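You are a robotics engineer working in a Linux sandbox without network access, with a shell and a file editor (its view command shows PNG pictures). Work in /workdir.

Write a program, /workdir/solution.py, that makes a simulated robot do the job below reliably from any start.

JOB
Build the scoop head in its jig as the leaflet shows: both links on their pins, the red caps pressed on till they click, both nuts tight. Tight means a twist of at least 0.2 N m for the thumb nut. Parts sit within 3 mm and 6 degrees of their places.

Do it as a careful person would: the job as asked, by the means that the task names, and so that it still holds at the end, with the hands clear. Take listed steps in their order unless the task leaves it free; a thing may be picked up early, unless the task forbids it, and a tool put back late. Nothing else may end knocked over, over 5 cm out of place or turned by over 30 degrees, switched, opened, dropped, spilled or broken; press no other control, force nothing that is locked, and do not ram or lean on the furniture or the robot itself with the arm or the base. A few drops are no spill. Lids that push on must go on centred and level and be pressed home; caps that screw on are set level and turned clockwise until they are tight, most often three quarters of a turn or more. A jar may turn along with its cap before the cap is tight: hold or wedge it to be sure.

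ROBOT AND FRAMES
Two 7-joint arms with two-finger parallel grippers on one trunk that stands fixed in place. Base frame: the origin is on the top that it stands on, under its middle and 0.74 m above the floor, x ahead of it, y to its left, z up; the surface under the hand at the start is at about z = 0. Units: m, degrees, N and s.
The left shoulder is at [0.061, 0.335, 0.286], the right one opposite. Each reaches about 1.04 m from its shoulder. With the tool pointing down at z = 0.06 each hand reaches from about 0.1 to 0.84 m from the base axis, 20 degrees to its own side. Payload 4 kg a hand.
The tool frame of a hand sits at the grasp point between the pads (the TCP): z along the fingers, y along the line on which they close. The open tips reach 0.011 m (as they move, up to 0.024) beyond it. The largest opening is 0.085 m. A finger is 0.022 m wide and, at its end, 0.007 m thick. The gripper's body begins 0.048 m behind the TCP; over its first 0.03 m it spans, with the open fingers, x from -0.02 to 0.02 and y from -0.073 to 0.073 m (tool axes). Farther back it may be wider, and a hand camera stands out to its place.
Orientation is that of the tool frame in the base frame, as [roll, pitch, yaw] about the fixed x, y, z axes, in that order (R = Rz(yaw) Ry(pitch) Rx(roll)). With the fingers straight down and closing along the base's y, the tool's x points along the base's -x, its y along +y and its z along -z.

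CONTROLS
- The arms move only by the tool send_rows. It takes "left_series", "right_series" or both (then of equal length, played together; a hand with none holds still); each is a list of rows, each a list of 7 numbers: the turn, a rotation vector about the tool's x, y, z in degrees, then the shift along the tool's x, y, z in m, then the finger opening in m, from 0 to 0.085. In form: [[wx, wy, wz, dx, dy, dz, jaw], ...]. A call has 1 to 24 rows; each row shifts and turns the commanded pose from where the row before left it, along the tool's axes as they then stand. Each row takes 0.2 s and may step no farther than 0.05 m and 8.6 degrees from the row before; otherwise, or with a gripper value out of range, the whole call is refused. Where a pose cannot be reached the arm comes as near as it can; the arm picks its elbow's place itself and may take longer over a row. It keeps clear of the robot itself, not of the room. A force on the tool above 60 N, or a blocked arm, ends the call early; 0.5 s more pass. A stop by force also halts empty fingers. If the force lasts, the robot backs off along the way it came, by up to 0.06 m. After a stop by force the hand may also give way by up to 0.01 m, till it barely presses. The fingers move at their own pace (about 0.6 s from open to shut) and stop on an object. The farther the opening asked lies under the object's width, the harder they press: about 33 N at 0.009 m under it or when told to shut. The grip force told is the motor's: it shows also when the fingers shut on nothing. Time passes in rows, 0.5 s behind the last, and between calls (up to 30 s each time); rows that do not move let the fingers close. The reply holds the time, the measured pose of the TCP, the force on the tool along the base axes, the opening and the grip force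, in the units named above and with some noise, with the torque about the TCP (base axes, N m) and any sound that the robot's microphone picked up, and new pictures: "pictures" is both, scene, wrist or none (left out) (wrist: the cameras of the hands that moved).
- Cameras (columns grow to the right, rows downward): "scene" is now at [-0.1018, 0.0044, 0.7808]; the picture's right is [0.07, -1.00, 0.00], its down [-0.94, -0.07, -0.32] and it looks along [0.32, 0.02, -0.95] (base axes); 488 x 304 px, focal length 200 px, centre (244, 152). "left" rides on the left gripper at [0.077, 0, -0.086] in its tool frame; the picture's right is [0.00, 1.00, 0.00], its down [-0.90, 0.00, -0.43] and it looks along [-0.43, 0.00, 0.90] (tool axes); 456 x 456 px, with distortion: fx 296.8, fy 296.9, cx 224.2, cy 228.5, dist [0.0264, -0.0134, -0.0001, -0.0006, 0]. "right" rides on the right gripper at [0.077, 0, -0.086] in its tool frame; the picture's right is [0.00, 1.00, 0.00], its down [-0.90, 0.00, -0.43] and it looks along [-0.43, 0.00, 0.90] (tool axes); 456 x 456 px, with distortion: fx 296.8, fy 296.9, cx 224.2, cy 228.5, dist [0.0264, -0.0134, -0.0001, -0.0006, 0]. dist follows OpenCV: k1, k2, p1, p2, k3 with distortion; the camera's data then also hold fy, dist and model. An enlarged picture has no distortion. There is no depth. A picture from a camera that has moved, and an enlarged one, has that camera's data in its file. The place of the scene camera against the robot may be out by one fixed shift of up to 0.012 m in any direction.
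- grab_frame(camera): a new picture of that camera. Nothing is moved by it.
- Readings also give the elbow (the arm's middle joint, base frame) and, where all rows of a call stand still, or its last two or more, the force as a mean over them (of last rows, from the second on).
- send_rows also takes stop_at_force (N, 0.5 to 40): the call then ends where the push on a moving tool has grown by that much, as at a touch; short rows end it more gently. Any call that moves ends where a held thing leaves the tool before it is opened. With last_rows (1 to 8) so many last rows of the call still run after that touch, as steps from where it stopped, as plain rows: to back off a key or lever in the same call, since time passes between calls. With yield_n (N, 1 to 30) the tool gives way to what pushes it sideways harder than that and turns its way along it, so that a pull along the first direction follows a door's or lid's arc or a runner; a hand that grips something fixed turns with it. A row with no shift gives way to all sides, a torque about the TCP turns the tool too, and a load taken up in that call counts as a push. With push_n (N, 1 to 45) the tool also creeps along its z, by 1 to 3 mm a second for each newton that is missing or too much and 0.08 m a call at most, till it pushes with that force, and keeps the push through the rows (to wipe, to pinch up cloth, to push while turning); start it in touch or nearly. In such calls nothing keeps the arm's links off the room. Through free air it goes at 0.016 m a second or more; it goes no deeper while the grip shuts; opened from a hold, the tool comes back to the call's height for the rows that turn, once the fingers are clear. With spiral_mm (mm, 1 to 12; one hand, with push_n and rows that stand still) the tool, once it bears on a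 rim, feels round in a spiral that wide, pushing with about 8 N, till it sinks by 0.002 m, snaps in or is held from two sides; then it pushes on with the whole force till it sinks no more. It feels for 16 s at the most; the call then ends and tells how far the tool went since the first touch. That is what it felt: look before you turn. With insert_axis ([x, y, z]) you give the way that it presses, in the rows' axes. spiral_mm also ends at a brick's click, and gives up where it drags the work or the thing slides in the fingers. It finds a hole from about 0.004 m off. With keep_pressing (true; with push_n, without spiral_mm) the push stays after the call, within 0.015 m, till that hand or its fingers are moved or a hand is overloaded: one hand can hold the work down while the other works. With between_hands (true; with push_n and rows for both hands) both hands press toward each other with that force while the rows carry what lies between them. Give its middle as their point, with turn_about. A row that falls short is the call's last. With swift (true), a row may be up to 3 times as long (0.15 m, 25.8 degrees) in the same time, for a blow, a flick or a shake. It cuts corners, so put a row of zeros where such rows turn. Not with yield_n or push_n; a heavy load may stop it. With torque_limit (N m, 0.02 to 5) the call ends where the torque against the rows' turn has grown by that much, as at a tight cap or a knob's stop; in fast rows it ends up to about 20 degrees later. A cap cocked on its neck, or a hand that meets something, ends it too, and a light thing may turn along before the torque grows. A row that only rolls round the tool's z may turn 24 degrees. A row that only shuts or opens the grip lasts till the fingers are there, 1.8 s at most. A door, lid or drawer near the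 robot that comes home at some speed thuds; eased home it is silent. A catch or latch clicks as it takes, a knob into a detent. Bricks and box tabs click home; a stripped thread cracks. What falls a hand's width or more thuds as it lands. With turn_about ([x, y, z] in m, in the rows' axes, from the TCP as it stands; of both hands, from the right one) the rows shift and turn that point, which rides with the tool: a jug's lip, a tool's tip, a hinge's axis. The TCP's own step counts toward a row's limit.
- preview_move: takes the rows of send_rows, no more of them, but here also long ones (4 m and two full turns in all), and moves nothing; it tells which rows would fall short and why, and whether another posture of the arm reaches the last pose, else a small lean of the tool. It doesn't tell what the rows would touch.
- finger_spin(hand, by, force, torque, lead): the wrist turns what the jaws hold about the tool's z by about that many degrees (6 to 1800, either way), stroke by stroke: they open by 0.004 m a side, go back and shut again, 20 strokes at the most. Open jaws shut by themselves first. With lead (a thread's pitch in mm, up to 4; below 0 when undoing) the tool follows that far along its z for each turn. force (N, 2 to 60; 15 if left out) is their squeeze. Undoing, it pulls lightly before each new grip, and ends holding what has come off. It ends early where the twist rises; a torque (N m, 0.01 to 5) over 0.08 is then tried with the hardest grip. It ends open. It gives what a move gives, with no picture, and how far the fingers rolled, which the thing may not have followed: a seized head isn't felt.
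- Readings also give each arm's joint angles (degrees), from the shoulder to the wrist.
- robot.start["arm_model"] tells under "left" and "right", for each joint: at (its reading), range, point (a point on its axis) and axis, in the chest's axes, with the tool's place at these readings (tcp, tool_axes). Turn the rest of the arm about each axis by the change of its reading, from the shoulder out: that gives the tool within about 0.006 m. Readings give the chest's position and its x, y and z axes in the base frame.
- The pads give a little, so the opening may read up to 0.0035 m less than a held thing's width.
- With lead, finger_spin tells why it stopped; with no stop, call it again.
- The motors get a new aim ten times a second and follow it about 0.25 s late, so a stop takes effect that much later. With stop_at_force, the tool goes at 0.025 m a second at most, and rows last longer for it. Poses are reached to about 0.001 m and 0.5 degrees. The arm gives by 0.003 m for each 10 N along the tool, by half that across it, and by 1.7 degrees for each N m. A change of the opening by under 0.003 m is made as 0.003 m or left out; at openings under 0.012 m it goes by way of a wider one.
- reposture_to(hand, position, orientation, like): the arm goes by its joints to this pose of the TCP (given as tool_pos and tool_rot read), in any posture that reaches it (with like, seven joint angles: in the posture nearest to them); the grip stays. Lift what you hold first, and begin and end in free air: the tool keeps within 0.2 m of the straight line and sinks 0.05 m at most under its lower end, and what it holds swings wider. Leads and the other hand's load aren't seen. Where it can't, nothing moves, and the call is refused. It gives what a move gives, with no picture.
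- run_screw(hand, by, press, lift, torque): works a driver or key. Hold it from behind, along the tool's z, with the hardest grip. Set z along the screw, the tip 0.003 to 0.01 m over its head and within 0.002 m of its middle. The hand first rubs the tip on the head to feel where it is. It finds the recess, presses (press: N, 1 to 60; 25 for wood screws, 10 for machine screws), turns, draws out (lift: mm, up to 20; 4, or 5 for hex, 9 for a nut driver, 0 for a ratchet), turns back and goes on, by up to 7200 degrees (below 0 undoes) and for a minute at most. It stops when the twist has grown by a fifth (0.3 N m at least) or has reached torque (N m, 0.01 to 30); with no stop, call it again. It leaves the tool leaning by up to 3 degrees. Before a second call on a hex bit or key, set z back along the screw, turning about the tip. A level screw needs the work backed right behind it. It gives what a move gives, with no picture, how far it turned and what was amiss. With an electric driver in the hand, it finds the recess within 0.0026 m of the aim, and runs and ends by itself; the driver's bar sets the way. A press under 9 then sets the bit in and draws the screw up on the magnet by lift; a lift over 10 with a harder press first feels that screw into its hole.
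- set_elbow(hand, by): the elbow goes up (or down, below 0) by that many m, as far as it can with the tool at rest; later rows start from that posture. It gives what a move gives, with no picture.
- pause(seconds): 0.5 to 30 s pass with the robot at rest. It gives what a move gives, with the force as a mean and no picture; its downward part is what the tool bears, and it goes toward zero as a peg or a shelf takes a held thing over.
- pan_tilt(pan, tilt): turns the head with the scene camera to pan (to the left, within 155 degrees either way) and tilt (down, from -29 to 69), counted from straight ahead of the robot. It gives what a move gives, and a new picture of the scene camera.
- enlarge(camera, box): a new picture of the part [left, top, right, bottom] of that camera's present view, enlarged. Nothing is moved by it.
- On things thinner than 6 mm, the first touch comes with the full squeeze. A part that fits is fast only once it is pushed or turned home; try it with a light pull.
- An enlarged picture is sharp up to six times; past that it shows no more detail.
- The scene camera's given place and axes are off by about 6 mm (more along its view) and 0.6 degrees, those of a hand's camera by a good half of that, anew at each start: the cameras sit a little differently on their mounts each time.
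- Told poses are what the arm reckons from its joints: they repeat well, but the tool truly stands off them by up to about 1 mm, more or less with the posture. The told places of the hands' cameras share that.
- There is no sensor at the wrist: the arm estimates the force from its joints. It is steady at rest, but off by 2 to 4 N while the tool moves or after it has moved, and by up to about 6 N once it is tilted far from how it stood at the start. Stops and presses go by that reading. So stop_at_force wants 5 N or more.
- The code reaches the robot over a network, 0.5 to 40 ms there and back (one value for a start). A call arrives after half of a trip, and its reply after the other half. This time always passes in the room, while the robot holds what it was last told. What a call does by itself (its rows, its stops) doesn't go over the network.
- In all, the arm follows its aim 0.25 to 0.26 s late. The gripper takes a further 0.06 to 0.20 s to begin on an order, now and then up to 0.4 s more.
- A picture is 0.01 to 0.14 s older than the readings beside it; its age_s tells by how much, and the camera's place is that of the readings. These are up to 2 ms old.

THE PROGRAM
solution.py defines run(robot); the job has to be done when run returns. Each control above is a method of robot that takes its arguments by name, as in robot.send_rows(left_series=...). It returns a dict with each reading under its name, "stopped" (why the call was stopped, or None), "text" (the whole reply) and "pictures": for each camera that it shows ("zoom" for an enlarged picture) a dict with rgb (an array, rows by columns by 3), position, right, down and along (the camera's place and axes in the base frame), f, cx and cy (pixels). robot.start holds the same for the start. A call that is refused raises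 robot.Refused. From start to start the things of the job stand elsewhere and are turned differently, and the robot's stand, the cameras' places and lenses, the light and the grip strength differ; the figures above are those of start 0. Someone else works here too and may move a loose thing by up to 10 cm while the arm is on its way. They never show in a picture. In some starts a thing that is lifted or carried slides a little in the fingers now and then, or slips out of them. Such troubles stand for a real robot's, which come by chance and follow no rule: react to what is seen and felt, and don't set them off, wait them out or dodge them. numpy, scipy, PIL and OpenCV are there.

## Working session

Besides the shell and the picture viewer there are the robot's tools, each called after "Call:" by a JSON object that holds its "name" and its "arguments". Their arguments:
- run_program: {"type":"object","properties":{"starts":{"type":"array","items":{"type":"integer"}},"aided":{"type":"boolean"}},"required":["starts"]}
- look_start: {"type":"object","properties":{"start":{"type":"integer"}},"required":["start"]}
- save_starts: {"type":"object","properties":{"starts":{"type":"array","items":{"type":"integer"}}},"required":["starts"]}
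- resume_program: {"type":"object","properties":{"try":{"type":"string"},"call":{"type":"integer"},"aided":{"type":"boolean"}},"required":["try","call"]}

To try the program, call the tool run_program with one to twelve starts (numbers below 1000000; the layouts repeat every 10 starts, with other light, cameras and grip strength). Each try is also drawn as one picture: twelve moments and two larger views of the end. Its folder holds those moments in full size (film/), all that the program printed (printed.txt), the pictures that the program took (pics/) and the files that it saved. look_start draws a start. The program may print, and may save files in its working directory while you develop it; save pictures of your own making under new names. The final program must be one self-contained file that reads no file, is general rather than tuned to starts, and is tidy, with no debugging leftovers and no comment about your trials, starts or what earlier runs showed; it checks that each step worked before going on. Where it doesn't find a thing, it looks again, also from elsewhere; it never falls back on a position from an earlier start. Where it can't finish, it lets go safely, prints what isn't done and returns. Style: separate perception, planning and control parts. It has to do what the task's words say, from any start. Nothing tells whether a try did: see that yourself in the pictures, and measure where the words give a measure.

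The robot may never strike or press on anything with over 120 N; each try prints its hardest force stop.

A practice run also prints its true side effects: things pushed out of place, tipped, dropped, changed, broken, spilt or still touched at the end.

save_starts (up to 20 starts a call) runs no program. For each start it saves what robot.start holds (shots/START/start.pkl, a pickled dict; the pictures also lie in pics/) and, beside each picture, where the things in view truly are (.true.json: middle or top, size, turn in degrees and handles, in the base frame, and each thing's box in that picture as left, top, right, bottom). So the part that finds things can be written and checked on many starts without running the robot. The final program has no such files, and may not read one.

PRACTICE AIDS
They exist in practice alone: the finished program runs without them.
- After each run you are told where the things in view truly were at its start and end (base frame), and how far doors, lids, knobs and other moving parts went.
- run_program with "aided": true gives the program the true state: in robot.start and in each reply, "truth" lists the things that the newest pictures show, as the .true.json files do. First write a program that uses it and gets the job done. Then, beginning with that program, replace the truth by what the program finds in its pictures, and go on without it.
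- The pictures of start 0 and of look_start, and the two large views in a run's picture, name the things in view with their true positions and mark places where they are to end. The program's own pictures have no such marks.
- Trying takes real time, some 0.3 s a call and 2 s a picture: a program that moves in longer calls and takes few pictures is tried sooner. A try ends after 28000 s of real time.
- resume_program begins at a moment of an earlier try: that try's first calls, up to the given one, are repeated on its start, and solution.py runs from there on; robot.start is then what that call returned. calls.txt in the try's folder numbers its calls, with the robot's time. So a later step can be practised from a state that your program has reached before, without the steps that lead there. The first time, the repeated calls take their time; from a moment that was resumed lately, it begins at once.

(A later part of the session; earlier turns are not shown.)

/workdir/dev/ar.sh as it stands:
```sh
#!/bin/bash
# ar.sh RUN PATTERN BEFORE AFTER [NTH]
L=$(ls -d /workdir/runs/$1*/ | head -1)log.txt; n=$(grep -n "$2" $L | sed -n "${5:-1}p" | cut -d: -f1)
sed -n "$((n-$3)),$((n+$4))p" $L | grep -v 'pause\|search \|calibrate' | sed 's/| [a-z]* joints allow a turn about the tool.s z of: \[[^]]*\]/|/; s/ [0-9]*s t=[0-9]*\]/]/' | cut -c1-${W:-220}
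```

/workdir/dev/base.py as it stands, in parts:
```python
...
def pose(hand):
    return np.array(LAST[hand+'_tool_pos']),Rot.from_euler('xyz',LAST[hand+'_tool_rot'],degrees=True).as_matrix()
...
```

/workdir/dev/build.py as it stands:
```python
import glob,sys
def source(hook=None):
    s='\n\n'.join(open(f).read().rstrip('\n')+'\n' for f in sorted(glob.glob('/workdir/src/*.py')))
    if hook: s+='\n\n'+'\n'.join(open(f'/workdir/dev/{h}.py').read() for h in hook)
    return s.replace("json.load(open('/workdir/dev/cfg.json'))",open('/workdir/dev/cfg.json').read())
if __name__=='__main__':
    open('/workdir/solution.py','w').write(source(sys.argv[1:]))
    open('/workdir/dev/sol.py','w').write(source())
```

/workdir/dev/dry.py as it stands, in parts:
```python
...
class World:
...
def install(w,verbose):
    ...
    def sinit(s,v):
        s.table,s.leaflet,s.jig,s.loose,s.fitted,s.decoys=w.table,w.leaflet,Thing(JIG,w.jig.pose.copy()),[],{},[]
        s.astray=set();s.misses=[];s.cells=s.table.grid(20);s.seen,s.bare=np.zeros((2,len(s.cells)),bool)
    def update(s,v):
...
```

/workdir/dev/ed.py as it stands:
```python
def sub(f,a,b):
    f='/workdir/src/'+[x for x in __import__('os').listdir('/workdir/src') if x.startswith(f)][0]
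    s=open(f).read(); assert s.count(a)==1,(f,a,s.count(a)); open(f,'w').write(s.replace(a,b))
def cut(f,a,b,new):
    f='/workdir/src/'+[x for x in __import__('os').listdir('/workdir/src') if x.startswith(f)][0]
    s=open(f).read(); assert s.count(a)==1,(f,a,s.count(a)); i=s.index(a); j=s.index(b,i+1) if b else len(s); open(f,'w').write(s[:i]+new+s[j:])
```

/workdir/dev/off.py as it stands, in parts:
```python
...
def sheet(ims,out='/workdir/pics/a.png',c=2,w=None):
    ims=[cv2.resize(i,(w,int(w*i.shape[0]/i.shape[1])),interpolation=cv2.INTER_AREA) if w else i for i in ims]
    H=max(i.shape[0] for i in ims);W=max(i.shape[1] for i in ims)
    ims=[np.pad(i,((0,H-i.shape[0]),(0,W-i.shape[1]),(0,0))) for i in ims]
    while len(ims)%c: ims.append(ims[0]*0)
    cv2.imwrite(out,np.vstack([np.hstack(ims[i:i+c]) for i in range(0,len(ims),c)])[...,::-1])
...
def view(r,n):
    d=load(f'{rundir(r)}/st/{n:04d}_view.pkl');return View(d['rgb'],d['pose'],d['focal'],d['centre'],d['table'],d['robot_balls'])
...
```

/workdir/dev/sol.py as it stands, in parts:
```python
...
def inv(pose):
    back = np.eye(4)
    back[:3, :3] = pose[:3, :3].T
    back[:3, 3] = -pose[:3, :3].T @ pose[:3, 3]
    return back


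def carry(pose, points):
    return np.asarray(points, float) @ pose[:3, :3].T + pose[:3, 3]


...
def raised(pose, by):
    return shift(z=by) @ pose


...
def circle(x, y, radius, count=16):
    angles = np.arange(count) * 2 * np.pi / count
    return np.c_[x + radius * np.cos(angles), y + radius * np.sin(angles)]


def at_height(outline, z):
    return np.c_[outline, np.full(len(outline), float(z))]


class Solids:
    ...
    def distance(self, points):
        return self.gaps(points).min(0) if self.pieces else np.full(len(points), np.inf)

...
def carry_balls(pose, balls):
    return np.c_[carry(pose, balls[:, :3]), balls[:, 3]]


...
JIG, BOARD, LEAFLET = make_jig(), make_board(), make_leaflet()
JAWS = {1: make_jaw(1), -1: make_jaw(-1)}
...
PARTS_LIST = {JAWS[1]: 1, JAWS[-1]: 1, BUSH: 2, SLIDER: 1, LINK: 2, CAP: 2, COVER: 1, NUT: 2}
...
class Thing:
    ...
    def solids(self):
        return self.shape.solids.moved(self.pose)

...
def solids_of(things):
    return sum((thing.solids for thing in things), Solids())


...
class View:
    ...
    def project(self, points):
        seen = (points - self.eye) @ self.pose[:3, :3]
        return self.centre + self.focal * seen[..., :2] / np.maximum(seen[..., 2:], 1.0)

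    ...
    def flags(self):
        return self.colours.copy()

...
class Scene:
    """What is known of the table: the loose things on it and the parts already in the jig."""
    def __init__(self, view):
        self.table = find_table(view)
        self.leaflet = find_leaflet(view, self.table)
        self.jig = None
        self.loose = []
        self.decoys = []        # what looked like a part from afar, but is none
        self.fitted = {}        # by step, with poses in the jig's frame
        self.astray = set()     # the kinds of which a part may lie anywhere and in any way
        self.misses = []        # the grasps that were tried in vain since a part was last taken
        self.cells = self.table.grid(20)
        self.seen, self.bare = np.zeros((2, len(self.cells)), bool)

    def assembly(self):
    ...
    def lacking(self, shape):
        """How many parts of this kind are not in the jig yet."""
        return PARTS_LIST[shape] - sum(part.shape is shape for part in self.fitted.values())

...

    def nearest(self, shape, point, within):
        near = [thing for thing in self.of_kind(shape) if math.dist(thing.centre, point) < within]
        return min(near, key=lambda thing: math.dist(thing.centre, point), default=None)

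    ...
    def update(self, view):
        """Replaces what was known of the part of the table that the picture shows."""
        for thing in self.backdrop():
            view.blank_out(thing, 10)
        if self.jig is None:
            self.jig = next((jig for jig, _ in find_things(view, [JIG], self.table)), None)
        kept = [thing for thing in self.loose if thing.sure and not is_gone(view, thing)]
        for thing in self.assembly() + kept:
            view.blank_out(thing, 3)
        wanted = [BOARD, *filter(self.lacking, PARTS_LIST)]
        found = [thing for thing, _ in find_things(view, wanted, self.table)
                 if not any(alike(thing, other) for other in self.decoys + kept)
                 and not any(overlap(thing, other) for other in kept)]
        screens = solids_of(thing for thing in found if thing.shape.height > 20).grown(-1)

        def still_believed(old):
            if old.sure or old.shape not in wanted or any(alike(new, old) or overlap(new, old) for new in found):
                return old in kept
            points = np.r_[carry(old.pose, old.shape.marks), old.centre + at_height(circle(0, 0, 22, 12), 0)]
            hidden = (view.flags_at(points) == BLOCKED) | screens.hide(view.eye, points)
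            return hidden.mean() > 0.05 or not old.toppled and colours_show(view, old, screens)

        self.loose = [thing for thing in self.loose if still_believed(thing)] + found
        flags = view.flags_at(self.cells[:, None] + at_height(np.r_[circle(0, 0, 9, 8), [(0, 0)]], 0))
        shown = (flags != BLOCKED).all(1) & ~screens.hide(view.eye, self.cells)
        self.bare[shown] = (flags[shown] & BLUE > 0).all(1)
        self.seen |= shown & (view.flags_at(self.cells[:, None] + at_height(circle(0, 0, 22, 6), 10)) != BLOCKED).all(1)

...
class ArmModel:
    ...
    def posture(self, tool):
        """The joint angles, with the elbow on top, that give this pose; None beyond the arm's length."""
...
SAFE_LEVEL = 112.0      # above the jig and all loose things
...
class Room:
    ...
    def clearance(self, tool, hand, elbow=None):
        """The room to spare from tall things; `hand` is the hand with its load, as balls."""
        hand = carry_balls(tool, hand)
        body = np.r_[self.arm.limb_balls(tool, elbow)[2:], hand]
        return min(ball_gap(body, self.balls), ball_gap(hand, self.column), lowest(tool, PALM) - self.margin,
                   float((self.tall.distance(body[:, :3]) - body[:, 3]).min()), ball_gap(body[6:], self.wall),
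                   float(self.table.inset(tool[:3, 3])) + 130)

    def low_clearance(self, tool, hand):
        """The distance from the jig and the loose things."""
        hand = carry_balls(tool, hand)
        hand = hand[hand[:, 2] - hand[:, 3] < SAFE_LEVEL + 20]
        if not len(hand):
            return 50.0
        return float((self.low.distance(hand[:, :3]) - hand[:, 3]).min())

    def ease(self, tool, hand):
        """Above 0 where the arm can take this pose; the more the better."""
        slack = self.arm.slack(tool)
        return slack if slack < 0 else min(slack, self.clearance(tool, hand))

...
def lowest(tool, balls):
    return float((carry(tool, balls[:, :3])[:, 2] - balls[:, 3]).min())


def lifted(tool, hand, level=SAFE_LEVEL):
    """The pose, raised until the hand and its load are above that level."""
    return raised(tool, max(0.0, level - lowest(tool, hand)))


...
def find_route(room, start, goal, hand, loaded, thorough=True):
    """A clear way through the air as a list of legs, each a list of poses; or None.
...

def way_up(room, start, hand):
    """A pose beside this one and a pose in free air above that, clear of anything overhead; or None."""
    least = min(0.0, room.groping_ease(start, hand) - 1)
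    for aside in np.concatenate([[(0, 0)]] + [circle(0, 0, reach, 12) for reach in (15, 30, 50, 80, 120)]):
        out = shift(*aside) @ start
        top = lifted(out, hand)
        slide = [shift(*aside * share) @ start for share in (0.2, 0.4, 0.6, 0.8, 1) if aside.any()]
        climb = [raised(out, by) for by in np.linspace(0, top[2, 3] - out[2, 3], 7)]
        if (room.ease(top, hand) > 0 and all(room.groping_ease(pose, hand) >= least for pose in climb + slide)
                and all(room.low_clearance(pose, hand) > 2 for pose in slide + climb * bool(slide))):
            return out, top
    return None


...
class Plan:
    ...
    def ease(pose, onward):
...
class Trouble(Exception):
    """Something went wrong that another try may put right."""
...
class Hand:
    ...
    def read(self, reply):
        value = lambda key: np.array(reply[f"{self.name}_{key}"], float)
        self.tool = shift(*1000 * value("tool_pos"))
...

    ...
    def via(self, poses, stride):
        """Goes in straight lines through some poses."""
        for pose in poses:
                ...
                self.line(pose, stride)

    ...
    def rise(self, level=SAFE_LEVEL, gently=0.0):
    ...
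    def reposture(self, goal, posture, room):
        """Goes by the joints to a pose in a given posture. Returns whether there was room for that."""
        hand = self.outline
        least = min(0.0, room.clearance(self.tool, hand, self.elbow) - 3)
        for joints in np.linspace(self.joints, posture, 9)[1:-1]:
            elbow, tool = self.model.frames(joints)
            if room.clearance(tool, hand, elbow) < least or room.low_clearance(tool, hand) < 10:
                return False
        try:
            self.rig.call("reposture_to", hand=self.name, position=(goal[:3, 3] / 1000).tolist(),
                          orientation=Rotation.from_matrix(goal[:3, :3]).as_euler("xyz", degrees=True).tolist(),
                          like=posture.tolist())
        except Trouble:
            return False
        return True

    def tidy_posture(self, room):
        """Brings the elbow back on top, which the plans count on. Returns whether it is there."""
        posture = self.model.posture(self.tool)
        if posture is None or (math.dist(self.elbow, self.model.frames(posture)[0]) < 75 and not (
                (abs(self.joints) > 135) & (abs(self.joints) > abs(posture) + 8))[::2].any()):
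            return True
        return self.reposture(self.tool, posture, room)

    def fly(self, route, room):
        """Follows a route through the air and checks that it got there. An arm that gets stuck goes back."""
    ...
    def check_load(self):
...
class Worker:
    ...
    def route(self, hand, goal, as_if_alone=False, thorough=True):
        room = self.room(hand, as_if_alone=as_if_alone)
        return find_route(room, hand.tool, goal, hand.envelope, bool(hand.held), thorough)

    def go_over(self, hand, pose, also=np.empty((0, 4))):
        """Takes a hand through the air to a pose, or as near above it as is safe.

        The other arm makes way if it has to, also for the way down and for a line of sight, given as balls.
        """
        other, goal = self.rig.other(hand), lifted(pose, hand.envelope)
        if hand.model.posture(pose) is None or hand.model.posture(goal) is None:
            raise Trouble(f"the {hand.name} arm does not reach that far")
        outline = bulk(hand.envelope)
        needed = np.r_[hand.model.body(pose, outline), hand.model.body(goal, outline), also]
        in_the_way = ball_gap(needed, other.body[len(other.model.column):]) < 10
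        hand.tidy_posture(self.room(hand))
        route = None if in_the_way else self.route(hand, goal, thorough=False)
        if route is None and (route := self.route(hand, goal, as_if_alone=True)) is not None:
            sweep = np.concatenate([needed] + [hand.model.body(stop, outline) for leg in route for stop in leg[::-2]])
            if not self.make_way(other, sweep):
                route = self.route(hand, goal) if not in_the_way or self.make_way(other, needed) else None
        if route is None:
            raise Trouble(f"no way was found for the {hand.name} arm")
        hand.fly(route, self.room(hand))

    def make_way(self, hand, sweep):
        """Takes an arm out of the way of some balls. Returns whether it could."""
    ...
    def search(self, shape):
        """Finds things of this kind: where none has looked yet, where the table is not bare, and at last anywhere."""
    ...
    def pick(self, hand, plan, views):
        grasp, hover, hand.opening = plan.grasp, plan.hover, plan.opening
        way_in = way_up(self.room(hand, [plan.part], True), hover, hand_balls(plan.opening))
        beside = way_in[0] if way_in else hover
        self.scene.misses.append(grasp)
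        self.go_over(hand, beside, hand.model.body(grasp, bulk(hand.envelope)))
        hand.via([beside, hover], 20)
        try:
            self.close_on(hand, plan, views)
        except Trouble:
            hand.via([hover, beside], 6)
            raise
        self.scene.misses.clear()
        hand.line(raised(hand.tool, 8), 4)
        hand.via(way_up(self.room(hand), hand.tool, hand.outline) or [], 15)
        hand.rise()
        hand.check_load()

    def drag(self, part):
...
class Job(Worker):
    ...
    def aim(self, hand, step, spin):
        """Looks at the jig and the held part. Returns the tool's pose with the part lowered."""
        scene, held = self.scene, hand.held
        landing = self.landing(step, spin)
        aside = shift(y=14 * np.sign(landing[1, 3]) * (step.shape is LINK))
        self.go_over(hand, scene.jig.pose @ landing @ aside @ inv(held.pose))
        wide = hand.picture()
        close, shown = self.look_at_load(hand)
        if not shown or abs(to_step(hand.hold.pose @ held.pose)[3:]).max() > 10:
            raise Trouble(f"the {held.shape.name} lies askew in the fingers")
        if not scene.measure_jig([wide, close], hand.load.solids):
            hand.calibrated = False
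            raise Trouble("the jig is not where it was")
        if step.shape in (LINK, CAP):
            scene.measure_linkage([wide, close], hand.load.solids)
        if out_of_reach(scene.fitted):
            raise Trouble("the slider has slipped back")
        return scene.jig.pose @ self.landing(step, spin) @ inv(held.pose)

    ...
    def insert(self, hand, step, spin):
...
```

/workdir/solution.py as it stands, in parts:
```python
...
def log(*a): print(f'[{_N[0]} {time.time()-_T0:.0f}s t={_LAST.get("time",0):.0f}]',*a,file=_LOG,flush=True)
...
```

Call:
{"name": "run_program", "arguments": {"starts": [110,111,112,113,114,115,116,117,118,119]}}

```text
start 110: the program ran to its end; ended at 1173 s after 609 calls; force stops 0; side effects: none; picture: runs/051_start110/film.png
truly, at the start (base frame, m): scoop jaw middle [0.278, 0.311, 0.029], turned -98.0 degrees; scoop jaw middle [0.003, -0.108, 0.029], turned -117.0 degrees; link middle [0.212, -0.262, 0.019], turned -94.0 degrees; slider middle [0.367, 0.056, 0.009], turned -160.0 degrees; cover plate middle [0.258, -0.123, 0.004], turned -117.0 degrees; pin cap middle [0.336, 0.169, 0.007], turned -156.0 degrees; thumb nut middle [0.394, 0.396, 0.009], turned -18.0 degrees; pin cap middle [0.236, -0.092, 0.015], turned 13.0 degrees; thumb nut middle [0.413, -0.381, 0.009], turned -111.0 degrees; scoop leaflet middle [0.559, 0.092, 0.133], turned -94.0 degrees; insulating tape middle [0.622, 0.545, 0.01], turned -90.0 degrees; parts board middle [0.181, 0.483, 0.009], turned -70.0 degrees
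truly, at the end (base frame, m): scoop jaw middle [0.204, 0.033, 0.051], turned 1.0 degrees; link middle [0.203, 0.086, 0.066], turned -110.0 degrees; scoop jaw middle [0.251, 0.033, 0.051], turned 1.0 degrees; link middle [0.251, 0.087, 0.066], turned -69.0 degrees; slider middle [0.227, 0.17, 0.061], turned 0.0 degrees; cover plate middle [0.227, 0.141, 0.075], turned 0.0 degrees; pin cap middle [0.263, 0.054, 0.078], turned -156.0 degrees; thumb nut middle [0.227, 0.2, 0.088], turned -128.0 degrees; pin cap middle [0.191, 0.053, 0.078], turned 28.0 degrees; thumb nut middle [0.227, 0.15, 0.088], turned -69.0 degrees; safety goggles middle [0.592, -0.365, 0.037], turned -105.0 degrees; scoop leaflet middle [0.559, 0.092, 0.133], turned -94.0 degrees; parts board middle [0.181, 0.483, 0.009], turned -70.0 degrees; parts board middle [0.269, -0.265, 0.009], turned -94.0 degrees
The scoop head is built.
calls 609 real 1382 sim 1173.3

start 111: the program ran to its end; ended at 1362 s after 734 calls; force stops 0; side effects: none; picture: runs/051_start111/film.png
truly, at the start (base frame, m): scoop jaw middle [0.166, 0.031, 0.029], turned -156.0 degrees; link middle [0.278, 0.171, 0.019], turned -93.0 degrees; scoop jaw middle [0.372, -0.411, 0.029], turned -93.0 degrees; bush middle [0.337, -0.637, 0.018], turned -8.0 degrees; link middle [0.215, -0.586, 0.019], turned -91.0 degrees; slider middle [0.343, 0.007, 0.009], turned -2.0 degrees; cover plate middle [0.187, -0.446, 0.004], turned -65.0 degrees; thumb nut middle [0.291, 0.048, 0.009], turned 79.0 degrees; pin cap middle [0.139, -0.594, 0.007], turned 149.0 degrees; thumb nut middle [0.131, -0.522, 0.009], turned -133.0 degrees; parts board middle [0.272, -0.587, 0.009], turned -91.0 degrees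; scoop leaflet middle [0.554, -0.211, 0.133], turned -93.0 degrees; parts board middle [0.335, 0.168, 0.009], turned -93.0 degrees
truly, at the end (base frame, m): scoop jaw middle [0.203, -0.267, 0.051], turned -1.0 degrees; link middle [0.251, -0.213, 0.066], turned -70.0 degrees; scoop jaw middle [0.25, -0.267, 0.051], turned 0.0 degrees; link middle [0.203, -0.213, 0.066], turned -111.0 degrees; slider middle [0.227, -0.129, 0.061], turned 0.0 degrees; cover plate middle [0.227, -0.159, 0.075], turned -1.0 degrees; pin cap middle [0.263, -0.246, 0.078], turned -20.0 degrees; thumb nut middle [0.227, -0.15, 0.088], turned -76.0 degrees; pin cap middle [0.191, -0.246, 0.078], turned 164.0 degrees; thumb nut middle [0.227, -0.1, 0.088], turned -102.0 degrees; parts board middle [0.335, 0.168, 0.009], turned -93.0 degrees; scoop leaflet middle [0.554, -0.211, 0.133], turned -93.0 degrees; insulating tape middle [0.622, 0.245, 0.01], turned -90.0 degrees; roller middle [0.337, 0.685, 0.021], turned -90.0 degrees; roller middle [0.383, 0.685, 0.021], turned -90.0 degrees; roller cradle middle [0.315, 0.685, 0.012], turned -90.0 degrees
back bush: the bush does not lie as it did
back bush: the bush does not lie as it did
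back nut: the nut does not lie as it did
The scoop head is built.
calls 734 real 1587 sim 1361.8

start 112: the program ran to its end; ended at 1252 s after 832 calls; force stops 0; side effects: sh cap1 on the floor; picture: runs/051_start112/film.png
truly, at the start (base frame, m): scoop jaw middle [0.369, 0.064, 0.029], turned -102.0 degrees; bush middle [0.281, 0.421, 0.01], turned 164.0 degrees; link middle [0.45, 0.474, 0.019], turned -113.0 degrees; scoop jaw middle [0.278, -0.036, 0.029], turned -78.0 degrees; link middle [-0.176, -0.054, 0.019], turned -138.0 degrees; slider middle [0.201, 0.324, 0.009], turned -14.0 degrees; cover plate middle [0.11, -0.079, 0.004], turned -166.0 degrees; pin cap middle [0.483, 0.167, 0.007], turned -125.0 degrees; thumb nut middle [0.466, 0.231, 0.009], turned -167.0 degrees; thumb nut middle [0.269, -0.209, 0.009], turned 109.0 degrees; scoop leaflet middle [0.514, -0.047, 0.133], turned -131.0 degrees; parts board middle [0.502, 0.452, 0.009], turned -113.0 degrees
truly, at the end (base frame, m): scoop jaw middle [0.169, 0.089, 0.051], turned -42.0 degrees; bush middle [0.302, 0.193, 0.062], turned 72.0 degrees; link middle [0.239, 0.096, 0.066], turned -114.0 degrees; scoop jaw middle [0.202, 0.058, 0.051], turned -42.0 degrees; link middle [0.205, 0.129, 0.066], turned 26.0 degrees; slider middle [0.281, 0.172, 0.061], turned -45.0 degrees; cover plate middle [0.11, -0.079, 0.004], turned -166.0 degrees; pin cap middle [0.225, 0.065, 0.078], turned -108.0 degrees; thumb nut middle [0.466, 0.231, 0.009], turned -167.0 degrees; thumb nut middle [0.269, -0.209, 0.009], turned 109.0 degrees; parts board middle [0.502, 0.452, 0.009], turned -113.0 degrees; safety goggles middle [0.16, -0.465, 0.037], turned -150.0 degrees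; parts board middle [-0.138, -0.096, 0.009], turned -138.0 degrees; scoop leaflet middle [0.514, -0.047, 0.133], turned -131.0 degrees; insulating tape middle [0.825, 0.158, 0.01], turned -135.0 degrees
slider: the slider slipped out
right cap: the cap slipped out
Stopped: the cap is nowhere to be seen. Not done: right cap, cover, front nut, back nut.
calls 832 real 1484 sim 1252.0

start 113: the program ran to its end; ended at 2136 s after 1500 calls; force stops 0; side effects: sh nut0 on the floor; picture: runs/051_start113/film.png
truly, at the start (base frame, m): scoop jaw middle [0.269, -0.201, 0.029], turned 71.0 degrees; link middle [0.07, -0.224, 0.019], turned 4.0 degrees; scoop jaw middle [0.571, -0.206, 0.029], turned 73.0 degrees; bush middle [0.913, -0.175, 0.01], turned 119.0 degrees; link middle [0.8, -0.159, 0.019], turned 3.0 degrees; slider middle [0.053, 0.182, 0.009], turned -109.0 degrees; cover plate middle [0.554, 0.072, 0.004], turned -82.0 degrees; thumb nut middle [0.147, -0.186, 0.013], turned -91.0 degrees; pin cap middle [0.749, 0.018, 0.007], turned -41.0 degrees; thumb nut middle [0.662, 0.052, 0.009], turned 161.0 degrees; scoop leaflet middle [0.436, 0.238, 0.133], turned -1.0 degrees
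truly, at the end (base frame, m): scoop jaw middle [0.467, -0.097, 0.051], turned 90.0 degrees; link middle [0.414, -0.097, 0.066], turned -21.0 degrees; scoop jaw middle [0.467, -0.05, 0.051], turned 89.0 degrees; bush middle [0.3, -0.073, 0.062], turned -162.0 degrees; link middle [0.414, -0.049, 0.066], turned 20.0 degrees; slider middle [0.33, -0.073, 0.061], turned 90.0 degrees; cover plate middle [0.359, -0.073, 0.075], turned 90.0 degrees; pin cap middle [0.447, -0.037, 0.078], turned -31.0 degrees; pin cap middle [0.446, -0.11, 0.078], turned 48.0 degrees; thumb nut middle [0.662, 0.052, 0.009], turned 161.0 degrees; scoop leaflet middle [0.436, 0.238, 0.133], turned -1.0 degrees; parts board middle [0.797, -0.102, 0.009], turned 3.0 degrees
slider: the nut is not where it seemed to be
slider: no way was found for the right arm
slider: no way was found for the right arm
left link: the link slipped out
cover: the left arm fell short on its way
front nut: the nut slipped out
halt
calls 1501 real 2575 sim 2135.9

start 114: the program ran to its end; ended at 1067 s after 624 calls; force stops 0; side effects: none; picture: runs/051_start114/film.png
truly, at the start (base frame, m): scoop jaw middle [0.112, 0.07, 0.029], turned -9.0 degrees; bush middle [0.36, 0.099, 0.01], turned -44.0 degrees; link middle [0.186, 0.291, 0.019], turned -85.0 degrees; scoop jaw middle [0.246, -0.319, 0.029], turned 84.0 degrees; slider middle [0.201, 0.168, 0.009], turned -100.0 degrees; cover plate middle [0.351, -0.182, 0.004], turned 10.0 degrees; pin cap middle [0.305, 0.088, 0.007], turned -5.0 degrees; thumb nut middle [0.312, 0.267, 0.017], turned 102.0 degrees; scoop leaflet middle [0.526, 0.019, 0.133], turned -82.0 degrees; parts board middle [0.243, 0.297, 0.009],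 turned -85.0 degrees
truly, at the end (base frame, m): scoop jaw middle [0.203, -0.167, 0.051], turned 0.0 degrees; bush middle [0.227, 0.0, 0.061], turned -74.0 degrees; link middle [0.251, -0.114, 0.066], turned 110.0 degrees; scoop jaw middle [0.25, -0.167, 0.051], turned -1.0 degrees; link middle [0.203, -0.114, 0.066], turned -111.0 degrees; slider middle [0.227, -0.03, 0.061], turned 0.0 degrees; cover plate middle [0.227, -0.059, 0.075], turned 0.0 degrees; pin cap middle [0.263, -0.147, 0.078], turned -36.0 degrees; thumb nut middle [0.227, -0.05, 0.088], turned -171.0 degrees; pin cap middle [0.191, -0.146, 0.078], turned 116.0 degrees; thumb nut middle [0.227, 0.0, 0.088], turned -42.0 degrees; scoop leaflet middle [0.526, 0.019, 0.133], turned -82.0 degrees; parts board middle [0.228, -0.515, 0.009], turned -89.0 degrees; parts board middle [0.243, 0.297, 0.009], turned -85.0 degrees; safety goggles middle [0.592, -0.565, 0.037], turned -105.0 degrees
left cap: the cap does not lie as it did
The scoop head is built.
calls 624 real 1258 sim 1066.6

start 115: the program ran to its end; ended at 1777 s after 1190 calls; force stops 0; side effects: none; picture: runs/051_start115/film.png
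truly, at the start (base frame, m): scoop jaw middle [0.126, 0.122, 0.029], turned -114.0 degrees; link middle [0.309, 0.21, 0.019], turned -110.0 degrees; scoop jaw middle [0.067, -0.501, 0.029], turned -55.0 degrees; slider middle [0.324, 0.009, 0.009], turned -36.0 degrees; cover plate middle [0.258, -0.409, 0.004], turned -107.0 degrees; thumb nut middle [0.391, 0.142, 0.017], turned 73.0 degrees; pin cap middle [0.35, -0.335, 0.007], turned -122.0 degrees; thumb nut middle [0.28, -0.614, 0.017], turned -169.0 degrees; scoop leaflet middle [0.528, -0.14, 0.133], turned -98.0 degrees; safety goggles middle [0.592, -0.665, 0.037], turned -105.0 degrees; parts board middle [0.272, -0.617, 0.009], turned -84.0 degrees; insulating tape middle [0.622, 0.245, 0.01], turned -90.0 degrees; parts board middle [0.362, 0.191, 0.009], turned -110.0 degrees
truly, at the end (base frame, m): scoop jaw middle [0.203, -0.267, 0.051], turned -1.0 degrees; link middle [0.251, -0.214, 0.066], turned -70.0 degrees; scoop jaw middle [0.25, -0.267, 0.051], turned 0.0 degrees; link middle [0.203, -0.213, 0.066], turned -111.0 degrees; slider middle [0.227, -0.13, 0.061], turned 0.0 degrees; cover plate middle [0.227, -0.158, 0.075], turned 0.0 degrees; pin cap middle [0.263, -0.246, 0.078], turned 17.0 degrees; thumb nut middle [0.227, -0.15, 0.088], turned 1.0 degrees; pin cap middle [0.19, -0.246, 0.078], turned 136.0 degrees; thumb nut middle [0.227, -0.1, 0.088], turned 17.0 degrees; parts board middle [0.362, 0.191, 0.009], turned -110.0 degrees; scoop leaflet middle [0.528, -0.14, 0.133], turned -98.0 degrees; insulating tape middle [0.622, 0.245, 0.01], turned -90.0 degrees; roller middle [0.337, 0.685, 0.021], turned -90.0 degrees; roller middle [0.383, 0.685, 0.021], turned -90.0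 degrees; roller middle [0.291, 0.685, 0.021], turned -90.0 degrees
left jaw: the left jaw slipped out
right link: the link slipped out
right cap: no way was found to take the cap
right cap: the cap slipped out
right cap: the cap is not where it seemed to be
right cap: the cap is not where it seemed to be
right cap: no way was found to take the cap
cover: the cover shifted in the fingers
The scoop head is built.
calls 1190 real 2183 sim 1776.5

start 116: the program ran to its end; ended at 1052 s after 592 calls; force stops 0; side effects: none; picture: runs/051_start116/film.png
truly, at the start (base frame, m): scoop jaw middle [0.193, -0.293, 0.029], turned -15.0 degrees; link middle [0.09, 0.096, 0.019], turned -42.0 degrees; scoop jaw middle [0.337, -0.377, 0.029], turned 138.0 degrees; bush middle [0.439, -0.309, 0.01], turned -180.0 degrees; link middle [0.52, -0.532, 0.019], turned -75.0 degrees; slider middle [0.096, -0.098, 0.009], turned -3.0 degrees; cover plate middle [0.481, -0.352, 0.004], turned -41.0 degrees; thumb nut middle [0.174, 0.031, 0.009], turned -98.0 degrees; pin cap middle [0.665, -0.251, 0.007], turned -30.0 degrees; thumb nut middle [0.503, -0.342, 0.017], turned 32.0 degrees; scoop leaflet middle [0.553, -0.012, 0.133], turned -34.0 degrees; parts board middle [0.575, -0.517, 0.009], turned -75.0 degrees
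truly, at the end (base frame, m): scoop jaw middle [0.334, -0.256, 0.051], turned 47.0 degrees; link middle [0.295, -0.22, 0.066], turned -64.0 degrees; scoop jaw middle [0.366, -0.223, 0.051], turned 47.0 degrees; bush middle [0.231, -0.123, 0.061], turned -135.0 degrees; link middle [0.328, -0.185, 0.066], turned -24.0 degrees; slider middle [0.252, -0.144, 0.061], turned 45.0 degrees; cover plate middle [0.273, -0.164, 0.075], turned 45.0 degrees; thumb nut middle [0.267, -0.158, 0.088], turned -169.0 degrees; pin cap middle [0.31, -0.251, 0.078], turned 30.0 degrees; thumb nut middle [0.231, -0.122, 0.088], turned -54.0 degrees; insulating tape middle [0.267, 0.401, 0.01], turned -45.0 degrees; parts board middle [0.128, 0.139, 0.008], turned -42.0 degrees; scoop leaflet middle [0.553, -0.012, 0.133], turned -34.0 degrees
The scoop head is built.
calls 592 real 1258 sim 1052.0

start 117: the program ran to its end; ended at 1220 s after 667 calls; force stops 0; side effects: none; picture: runs/051_start117/film.png
truly, at the start (base frame, m): scoop jaw middle [0.332, 0.041, 0.029], turned -120.0 degrees; bush middle [0.412, 0.033, 0.01], turned 109.0 degrees; link middle [0.197, 0.209, 0.019], turned -76.0 degrees; scoop jaw middle [0.093, -0.572, 0.029], turned 12.0 degrees; slider middle [0.149, 0.033, 0.009], turned -60.0 degrees; cover plate middle [0.367, -0.319, 0.004], turned -175.0 degrees; thumb nut middle [0.062, 0.182, 0.009], turned -118.0 degrees; pin cap middle [0.458, -0.492, 0.007], turned -134.0 degrees; thumb nut middle [0.301, -0.74, 0.009], turned -120.0 degrees; scoop leaflet middle [0.539, -0.148, 0.133], turned -90.0 degrees; safety goggles middle [0.592, -0.665, 0.037], turned -105.0 degrees; parts board middle [0.247, -0.58, 0.009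], turned -90.0 degrees; insulating tape middle [0.622, 0.245, 0.01], turned -90.0 degrees
truly, at the end (base frame, m): scoop jaw middle [0.205, -0.267, 0.051], turned 1.0 degrees; bush middle [0.227, -0.101, 0.061], turned 79.0 degrees; link middle [0.251, -0.213, 0.066], turned -68.0 degrees; scoop jaw middle [0.252, -0.267, 0.051], turned 2.0 degrees; link middle [0.203, -0.214, 0.066], turned -110.0 degrees; slider middle [0.227, -0.13, 0.061], turned 0.0 degrees; cover plate middle [0.227, -0.159, 0.075], turned 0.0 degrees; pin cap middle [0.191, -0.247, 0.078], turned -118.0 degrees; thumb nut middle [0.227, -0.15, 0.088], turned 57.0 degrees; pin cap middle [0.264, -0.245, 0.078], turned 136.0 degrees; thumb nut middle [0.227, -0.1, 0.088], turned -101.0 degrees; scoop leaflet middle [0.539, -0.148, 0.133], turned -90.0 degrees; tape measure middle [0.68, 0.58, 0.033], turned -65.0 degrees; insulating tape middle [0.622, 0.245, 0.01], turned -90.0 degrees; roller cradle middle [0.315, 0.685, 0.012], turned -90.0 degrees; parts board middle [0.253, 0.223, 0.009], turned -76.0 degrees
The scoop head is built.
calls 667 real 1424 sim 1219.9

start 118: the program ran to its end; ended at 1177 s after 665 calls; force stops 0; side effects: none; picture: runs/051_start118/film.png
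truly, at the start (base frame, m): scoop jaw middle [0.04, -0.129, 0.029], turned 23.0 degrees; link middle [0.275, 0.292, 0.019], turned -62.0 degrees; scoop jaw middle [0.191, -0.275, 0.029], turned -100.0 degrees; bush middle [0.336, -0.301, 0.01], turned -4.0 degrees; slider middle [0.338, 0.115, 0.009], turned 80.0 degrees; cover plate middle [0.22, -0.358, 0.004], turned -87.0 degrees; thumb nut middle [0.13, 0.161, 0.009], turned -119.0 degrees; pin cap middle [0.325, -0.369, 0.007], turned -42.0 degrees; thumb nut middle [0.407, -0.204, 0.009], turned -7.0 degrees; parts board middle [0.325, 0.319, 0.009], turned -62.0 degrees; scoop leaflet middle [0.549, -0.169, 0.133], turned -90.0 degrees; insulating tape middle [0.622, 0.345, 0.01], turned -90.0 degrees
truly, at the end (base frame, m): scoop jaw middle [0.203, -0.167, 0.051], turned -1.0 degrees; link middle [0.252, -0.114, 0.066], turned -70.0 degrees; scoop jaw middle [0.25, -0.167, 0.051], turned 0.0 degrees; link middle [0.203, -0.113, 0.066], turned 69.0 degrees; slider middle [0.228, -0.03, 0.061], turned 0.0 degrees; cover plate middle [0.227, -0.058, 0.075], turned 0.0 degrees; pin cap middle [0.263, -0.146, 0.078], turned 82.0 degrees; thumb nut middle [0.227, -0.05, 0.088], turned 83.0 degrees; pin cap middle [0.191, -0.146, 0.078], turned 19.0 degrees; thumb nut middle [0.227, 0.0, 0.088], turned 59.0 degrees; scoop leaflet middle [0.549, -0.169, 0.133], turned -90.0 degrees; safety goggles middle [0.592, -0.565, 0.037], turned -105.0 degrees; parts board middle [0.325, 0.319, 0.009], turned -62.0 degrees; parts board middle [0.161, -0.511, 0.009], turned -87.0 degrees
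right jaw: the right jaw does not lie as it did
back nut: the nut is not where it seemed to be
The scoop head is built.
calls 665 real 1368 sim 1176.8

start 119: the program ran to its end; ended at 1156 s after 657 calls; force stops 0; side effects: none; picture: runs/051_start119/film.png
truly, at the start (base frame, m): scoop jaw middle [0.37, 0.183, 0.029], turned 21.0 degrees; scoop jaw middle [0.112, 0.115, 0.029], turned -170.0 degrees; link middle [0.176, -0.302, 0.019], turned -86.0 degrees; slider middle [0.436, 0.428, 0.009], turned -35.0 degrees; cover plate middle [0.33, -0.065, 0.004], turned -82.0 degrees; thumb nut middle [0.226, 0.35, 0.009], turned -146.0 degrees; pin cap middle [0.435, -0.212, 0.007], turned -172.0 degrees; thumb nut middle [0.309, -0.346, 0.017], turned -69.0 degrees; scoop leaflet middle [0.565, 0.1, 0.133], turned -84.0 degrees; insulating tape middle [0.622, 0.545, 0.01], turned -90.0 degrees; parts board middle [0.234, 0.502, 0.009], turned -79.0 degrees; parts board middle [0.233, -0.298, 0.009], turned -86.0 degrees
truly, at the end (base frame, m): scoop jaw middle [0.204, 0.033, 0.051], turned 1.0 degrees; link middle [0.203, 0.086, 0.066], turned 70.0 degrees; scoop jaw middle [0.251, 0.034, 0.051], turned 1.0 degrees; link middle [0.251, 0.087, 0.066], turned 111.0 degrees; slider middle [0.227, 0.17, 0.061], turned 1.0 degrees; cover plate middle [0.227, 0.141, 0.075], turned 0.0 degrees; pin cap middle [0.191, 0.053, 0.078], turned 21.0 degrees; thumb nut middle [0.227, 0.15, 0.088], turned 91.0 degrees; pin cap middle [0.264, 0.055, 0.078], turned -156.0 degrees; thumb nut middle [0.227, 0.2, 0.088], turned -29.0 degrees; parts board middle [0.234, 0.502, 0.009], turned -79.0 degrees; scoop leaflet middle [0.565,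 0.1, 0.133], turned -84.0 degrees; insulating tape middle [0.622, 0.545, 0.01], turned -90.0 degrees
front nut: the nut does not lie as it did
The scoop head is built.
calls 657 real 1400 sim 1156.4
```

```bash
cd /workdir; dev/ar.sh 051_start112 "cap slipped out" 12 1 | cut -c1-230; echo; dev/ar.sh 051_start113 "nut slipped out" 14 1 | cut -c1-230; cat dev/drops.py | head -40
```

```text
[451]     fit_loose cap [451] (44.3,124.1,6.8 yaw -0.4 lean 90.1) d [-0.2   0.22 -0.06 -0.06 -0.28  0.  ] sup 1.0
[451]     fit_loose cap [451, 447] (43.7,124.2,7.1 yaw -0.3 lean 90.1) d [-0.25 -0.11  0.54 -0.02  0.04  0.  ] sup 0.99
[452]   . send_rows l 1  [ 27.  123.9  50.5] [ 179.8   34.9 -179.8] w 26.4 F [ 0.8 -2.1  1.2] |
[453]   . send_rows l 5 {'stop_at_force': 8} [ 27.1 124.   28.4] [ 179.7   34.9 -179.8] w 26.4 F [ 0.7 -0.6  0.7] |
[454]   . send_rows l 1  [ 27.1 124.   28.3] [ 179.7   34.9 -179.8] w 13.9 F [ 0.7 -0.6  0.7] |
[455]   . send_rows l 3  [ 27.4 124.2  36. ] [ 179.8   34.9 -179.8] w 13.9 F [-0.7 -2.7  0.4] |
[456]   . send_rows l 7  [ 27.  123.8 140.3] [ 179.7   34.9 -179.8] w 13.9 F [-1.2 -2.3 -0.1] |
[456] put_down left (228.5,-31.2,6.7 yaw -150.0 lean 0.0)
[457]   . send_rows l 1  [ 42.  138.3 140.3] [ 179.8   34.9 -179.8] w 13.9 F [-1.5 -2.6  0.7] |
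[458]   . send_rows l 9  [209.  209.3 140.3] [ 179.6   34.9 -123.2] w 13.9 F [-0.3 -1.8 -0.3] |
[459]   . send_rows l 8  [249.3 366.1 140.1] [179.6  34.6 -73.5] w 0.0 F [ 1.9 -0.5 -2.3] | heard: thud stopped in row 8 (left hand): the held thing left the tool; the commanded pose is now the measured one
[459]   !! Trouble the cap slipped out
[459] === STEP right cap

[968]   choose -> left nut at (141.3,-186.0,5.9 yaw 8.8 lean 50.9) grasp (157.3,-186.3,35.1 yaw -1.1 lean 155.0) open 38.5 merit 14 direct False onward False rest 0 goal (396.5,-188.3,0.0 yaw 30.0 lean 0.0) 2.6s
[968] pick left  
[969]   . send_rows l 12  [ 157.5 -186.3  137.8] [179.9  24.7  -0.8] w 38.4 F [2.7 1.4 0.3] |
[970]   . send_rows l 4  [ 156.5 -186.2   61.9] [-179.9   25.2   -1.3] w 38.4 F [ 3.1 -0.3 -0.1] |
[972]     fit_loose nut [972] (140.7,-185.9,6.3 yaw 8.7 lean 50.2) d [-0.68  0.21 -0.23 -0.17 -0.61  0.  ] sup 0.95
[972]     fit_loose nut [972, 958, 962, 968] (141.3,-185.9,6.3 yaw 8.7 lean 50.0) d [ 0.41 -0.09  0.47  0.17 -0.22  0.  ] sup 0.91
[973]   . send_rows l 1  [ 157.5 -186.4   62. ] [179.8  24.4  -1.1] w 38.4 F [ 3.1  0.2 -1.2] |
[974]   . send_rows l 6 {'stop_at_force': 8} [ 157.1 -185.9   35.7] [179.9  24.5  -1.1] w 38.4 F [ 2.2  0.9 -0.5] |
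[975]   . send_rows l 1  [ 157.2 -186.    35.9] [179.9  24.5  -1.1] w 26.4 F [ 2.2  1.  -0.1] |
[976]   . send_rows l 2  [ 157.2 -185.9   43.7] [179.9  24.4  -1.1] w 26.4 F [ 1.5  0.8 -0.9] |
[977]   . send_rows l 8  [ 158.1 -186.3  149.6] [179.9  24.4  -1.1] w 26.4 F [ 0.7 -1.7 -1.6] |
[977] put_down left (396.5,-188.3,0.0 yaw 30.0 lean 0.0)
[978]   . send_rows l 10  [ 385.4 -193.8  143.4] [-179.9  -25.9   29.9] w 0.0 F [0.9 2.2 0.2] | heard: thud stopped in row 10 (left hand): the held thing left the tool; the commanded pose is now the measured one
[978]   !! Trouble the nut slipped out
[978] === STEP front nut
from off import *
def cases():
    out=[]
    for f in sorted(glob.glob('/workdir/runs/027_*/st/*_drop.pkl')):
        r=f.split('/')[3]; shape,t,ns,jig,loose=load(f)
        out.append(dict(r=r,shape=shape,t=t,ns=ns,jig=jig,loose=loose,c=np.array(t['centre'])*1000))
    return out
if __name__=='__main__':
    ims=[]
    for i,c in enumerate(cases()):
        print(i,c['r'],c['shape'],c['c'],c['t']['tilt'],c['t']['foot_top_z'],len(c['ns']))
        if c['ns']: ims.append(tag(crop(view(c['r'],c['ns'][0][0]),c['c'],c['shape'].radius+22,200),f"{i} {c['shape']}"))
    sheet(ims,c=8)
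```

```bash
cd /workdir/dev; cat > slips.py <<'E'
import glob,re,os,numpy as np
def pos(l):
    m=re.search(r'\[ *(-?[\d.]+) +(-?[\d.]+) +(-?[\d.]+) *\] \[',l); return np.array([float(x) for x in m.groups()]) if m else None
for d in sorted(glob.glob('/workdir/runs/0[345]*_start*')):
    r=os.path.basename(d)
    if r[:3] not in ('036','037','046','047','051','052','053','054','055') or not os.path.exists(d+'/log.txt'): continue
    L=open(d+'/log.txt').read().split('\n')
    for i,l in enumerate(L):
        m=re.search(r'!! Trouble the (.*) slipped out',l)
        if not m: continue
        part=m.group(1)
        j=max(k for k in range(i) if re.search(r'\] (pick|hand_over) ',L[k]))
        moves=[x for x in L[j:i] if 'send_rows' in x or 'reposture' in x]
        k=next((n for n,x in enumerate(moves) if 'left the tool' in x or ' w 0.0' in x or re.search(r' w -?0\.\d',x)),len(moves)-1)
        p=pos(moves[k]); q=pos(moves[k-1]); rows=re.search(r'send_rows . (\d*)',moves[k]); row=re.search(r'stopped in row (\d+)',moves[k])
        phase=[re.search(r'\] (\w+)',x).group(1) for x in L[j:i] if re.search(r'\] (pick|put_down|aim|slide_on|hand_over|insert)',x)][-1]
        nxt=next((x for x in L[i:] if 'choose -> ' in x and part in x),'')
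        m2=re.search(r' at \((-?[\d.]+),(-?[\d.]+),(-?[\d.]+) yaw \S+ lean ([\d.]+)',nxt)
        e=np.array([float(x) for x in m2.groups()]) if m2 else None
        print(r[4:],part.ljust(9),phase.ljust(8),'from',q.round(),'at',p.round(),f'{row.group(1) if row else "-"}/{rows.group(1) if rows else ""}','->',(f'{np.hypot(*(e[:2]-p[:2])):.0f} mm z {e[2]:.0f} lean {e[3]:.0f}') if m2 else 'LOST')
E
python3 slips.py
```

```text
start80 left jaw  pick     from [  47. -119.   62.] at [  48. -120.   76.] 2/7 -> 1 mm z 0 lean 0
start80 left jaw  slide_on from [241.  78. 133.] at [241.  78. 102.] 11/21 -> 3 mm z 23 lean 0
start80 link      pick     from [ 212. -250.   49.] at [ 212. -251.  137.] 6/6 -> 12 mm z 14 lean 0
start81 cap       aim      from [ 114. -130.  140.] at [ 111. -106.  140.] 4/10 -> 36 mm z 6 lean 88
start87 nut       aim      from [-162.  143.  260.] at [ 426. -460.  140.] 10/13 -> 54 mm z 0 lean 0
start90 link      pick     from [ 213. -250.   49.] at [ 214. -251.  138.] 6/6 -> 15 mm z 14 lean 2
start91 bush      aim      from [ 405. -297.  142.] at [ 309. -151.  141.] 7/10 -> 53 mm z 5 lean 90
start91 cover     aim      from [350. 329. 260.] at [ 365. -278.  134.] 12/12 -> 60 mm z -1 lean 0
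start93 bush      pick     from [ 908. -179.   40.] at [ 907. -178.  143.] 7/7 -> 20 mm z 6 lean 90
start93 link      put_down from [210. -60.  54.] at [210. -59.  36.] 4/4 -> 41 mm z -1 lean 0
start93 link      put_down from [ 786. -160.  140.] at [ 616. -105.  140.] 12/14 -> 25 mm z -0 lean 0
start93 cap       put_down from [656. -31. 141.] at [578. -65. 142.] 7/7 -> 7 mm z 0 lean 0
start95 cover     put_down from [ 259. -408.  138.] at [ 410. -454.  138.] 12/12 -> 57 mm z 2 lean 6
start98 cover     aim      from [ 220. -358.  136.] at [229. -76. 133.] 14/14 -> 96 mm z 76 lean 37
start100 link      pick     from [224. 314.  35.] at [225. 314. 138.] 7/7 -> 12 mm z -0 lean 0
start101 bush      aim      from [259. 271. 142.] at [ 230. -149.  139.] 14/14 -> 499 mm z 8 lean 0
start103 cover     put_down from [455.   1. 137.] at [359. -73. 136.] 14/14 -> LOST
start104 link      put_down from [ 171. -529.  140.] at [ 302. -328.  140.] 8/8 -> 30 mm z 0 lean 0
start105 left jaw  put_down from [ 242. -313.  179.] at [ 153. -163.  181.] 6/7 -> 137 mm z 42 lean 153
start105 left jaw  pick     from [ 381. -133.   62.] at [ 381. -134.  125.] 5/7 -> 35 mm z 0 lean 0
start105 right jaw pick     from [164.  95.  61.] at [164.  95. 117.] 4/7 -> 16 mm z 1 lean 0
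start105 link      aim      from [348.  11. 136.] at [328. -71. 139.] 3/7 -> 44 mm z -0 lean 0
start107 nut       pick     from [ 61. 182.  38.] at [ 62. 182. 105.] 5/7 -> 6 mm z -1 lean 0
start108 link      pick     from [ 291. -272.   34.] at [ 291. -272.   82.] 4/7 -> 11 mm z 0 lean 0
start108 cover     slide_on from [228. -59. 126.] at [228. -60. 128.] 1/1 -> 65 mm z 71 lean 0
start112 slider    aim      from [201. 323. 138.] at [262. 225. 138.] 5/6 -> 67 mm z 1 lean 0
start112 cap       put_down from [209. 209. 140.] at [249. 366. 140.] 8/8 -> LOST
start113 link      put_down from [ 111. -218.  140.] at [ 185. -151.  140.] 8/14 -> 615 mm z 15 lean 0
start113 nut       put_down from [ 158. -186.  150.] at [ 385. -194.  143.] 10/10 -> LOST
start115 left jaw  aim      from [  21. -151.  165.] at [ 241. -221.  165.] 14/14 -> 250 mm z 1 lean 0
start115 link      put_down from [349. 330. 259.] at [ 384. -426.  138.] 8/8 -> 17 mm z 0 lean 0
start115 cap       put_down from [350. 329. 260.] at [ 365. -259.  138.] 12/12 -> 179 mm z 7 lean 87
start115 cover     put_down from [349. 330. 260.] at [ 323. -413.  136.] 4/4 -> 67 mm z -0 lean 0
```

```bash
cd /workdir/dev; cat > _e.py <<'E'
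from ed import *
sub('50','''def way_up(room, start, hand):
''','''def skimming(room, scene, start, route, hand, last_height):
    """The route, brought as near to the table as is safe, so that a load that slips does not bounce far."""
    def least_height(pose):
        balls = carry_balls(pose, hand)
        floors = np.where(obstacles.query(balls[:, :2])[0] < balls[:, 3] + 30, SAFE_LEVEL, level)
        low = raised(pose, min(0.0, (floors + balls[:, 3] - balls[:, 2]).max()))
        return (low if room.ease(low, hand) > 0 else pose)[2, 3]

    obstacles, level = cKDTree(scene.obstacles()), scene.loose_level() + 12
    poses = [pose for leg in route for pose in leg]
    least = np.array([start[2, 3], *map(least_height, poses)])
    least[-1] = max(least[-1], last_height)
    rows_apart = abs(np.arange(len(least)) - np.arange(1, len(least))[:, None])
    heights = iter((least - 20 * np.maximum(rows_apart - 1, 0)).max(1))
    lowered = [[raised(pose, min(0.0, next(heights) - pose[2, 3])) for pose in leg] for leg in route]
    clear = all(room.ease(new, hand) > min(0.0, room.ease(old, hand)) - 1
                for old, new in zip(poses, itertools.chain(*lowered)))
    return lowered if clear else route


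def way_up(room, start, hand):
''')
sub('30','''        self.seen, self.bare = np.zeros((2, len(self.cells)), bool)
''','''        self.seen, self.bare, self.plain = np.zeros((3, len(self.cells)), bool)     # plain: bare but for parts
''')
sub('30','''        self.bare[shown] = (flags[shown] & BLUE > 0).all(1)
''','''        self.bare[shown] = self.plain[shown] = (flags[shown] & BLUE > 0).all(1)
        self.plain |= solids_of(self.loose).distance(self.cells + (0, 0, 4)) < 20
''')
sub('30','''    def nearest(self, shape, point, within):
''','''    def obstacles(self):
        """Where on the table something other than a loose part stands, or may stand."""
        return self.cells[~self.plain | (self.jig.solids.distance(self.cells + (0, 0, 4)) < 5), :2]

    def loose_level(self):
        """The height that no loose part reaches, wherever it may have been put."""
        return max([28.0] + [carry(thing.pose, thing.shape.corners)[:, 2].max() for thing in self.loose]
                   + [jaw.height for jaw in JAWS.values() if self.lacking(jaw)])

    def nearest(self, shape, point, within):
''')
sub('70','''        room = self.room(hand, as_if_alone=as_if_alone)
        return find_route(room, hand.tool, goal, hand.envelope, bool(hand.held), thorough)
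''','''        """A way up to the safe level and on to the goal, or None."""
        top = lifted(hand.tool, hand.outline, SAFE_LEVEL - 2)
        climb = top[2, 3] - hand.tool[2, 3]
        way = [raised(hand.tool, by) for by in np.linspace(0, climb, math.ceil(climb / 20) + 1)[1:]]
        legs = find_route(self.room(hand, as_if_alone=as_if_alone), top, goal, hand.envelope, bool(hand.held), thorough)
        return None if legs is None else [way] * bool(way) + legs
''')
sub('70','''            raise Trouble(f"no way was found for the {hand.name} arm")
        hand.fly(route, self.room(hand))
''','''            raise Trouble(f"no way was found for the {hand.name} arm")
        room = self.room(hand)
        hand.fly(skimming(room, self.scene, hand.tool, route, hand.outline, pose[2, 3]) if hand.held else route, room)
''')
sub('70','''        hand.via(way_up(self.room(hand), hand.tool, hand.outline) or [], 15)
        hand.rise()
        hand.check_load()
''','''        hand.via((way_up(self.room(hand), hand.tool, hand.outline) or [])[:1], 15)
        hand.check_load()
''')
sub('70','''        self.go_over(hand, scene.jig.pose @ landing @ aside @ inv(held.pose))
''','''        self.go_over(hand, lifted(scene.jig.pose @ landing @ aside @ inv(held.pose), hand.outline))
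''')
sub('60','''        return self.reposture(self.tool, posture, room)
''','''        here, top = self.tool.copy(), lifted(self.tool, self.outline)
        self.via([top], 20)
        done = (posture := self.model.posture(top)) is not None and self.reposture(top, posture, room)
        self.via([here], 20)
        return done
''')
sub('60','''            if room.clearance(tool, hand, elbow) < least or room.low_clearance(tool, hand) < 10:
''','''            if room.clearance(tool, hand, elbow) < least or min(room.low_clearance(tool, hand),
                                                                lowest(tool, hand) - 50) < 10:
''')
E
python3 _e.py; python3 build.py; sed -i 's/s.seen,s.bare=np.zeros((2,len(s.cells)),bool)/s.seen,s.bare,s.plain=np.zeros((3,len(s.cells)),bool)/; s/^        s.bare\[shown\]=\(.*\)$/        s.bare[shown]=s.plain[shown]=\1;s.plain|=solids_of(s.loose).distance(s.cells+(0,0,4))<20/' dry.py; python3 - <<'E'
import sys; sys.path.insert(0,'/workdir/dev')
from off import *
for s in [BOARD,JIG,*PARTS_LIST]: print(s.name,s.height, s.corners[:,2].max())
ims=[]
for k in range(110,120):
    r=f'051_start{k}'; v=view(r,16); sc=Scene(v); sc.update(v)
    im=(255*(v.rgb/255.)**.7).astype(np.uint8).copy()
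    for u in v.project(at_height(sc.obstacles(),0)):
        if abs(u).max()<5000: cv2.circle(im,(int(u[0]),int(u[1])),4,(255,0,255),-1)
    ims.append(im[:1000,350:1650]); print(k,sc.loose_level())
sheet([ims[i] for i in (0,1,2,3,5,6)],c=3,w=620)
E
```

```text
board 8.0 8.0
jig 97.0 97.0
left jaw 57.5 57.5
right jaw 57.5 57.5
bush 19.0 19.0
slider 17.6 17.6
link 8.0 8.0
cap 15.2 15.2
cover 8.0 8.0
nut 18.0 18.0
110 57.89208368023779
111 57.5
112 57.5
113 57.5
114 58.828673440662804
115 57.95333725234357
116 57.5
117 58.563140859963305
118 57.5
119 57.5
```

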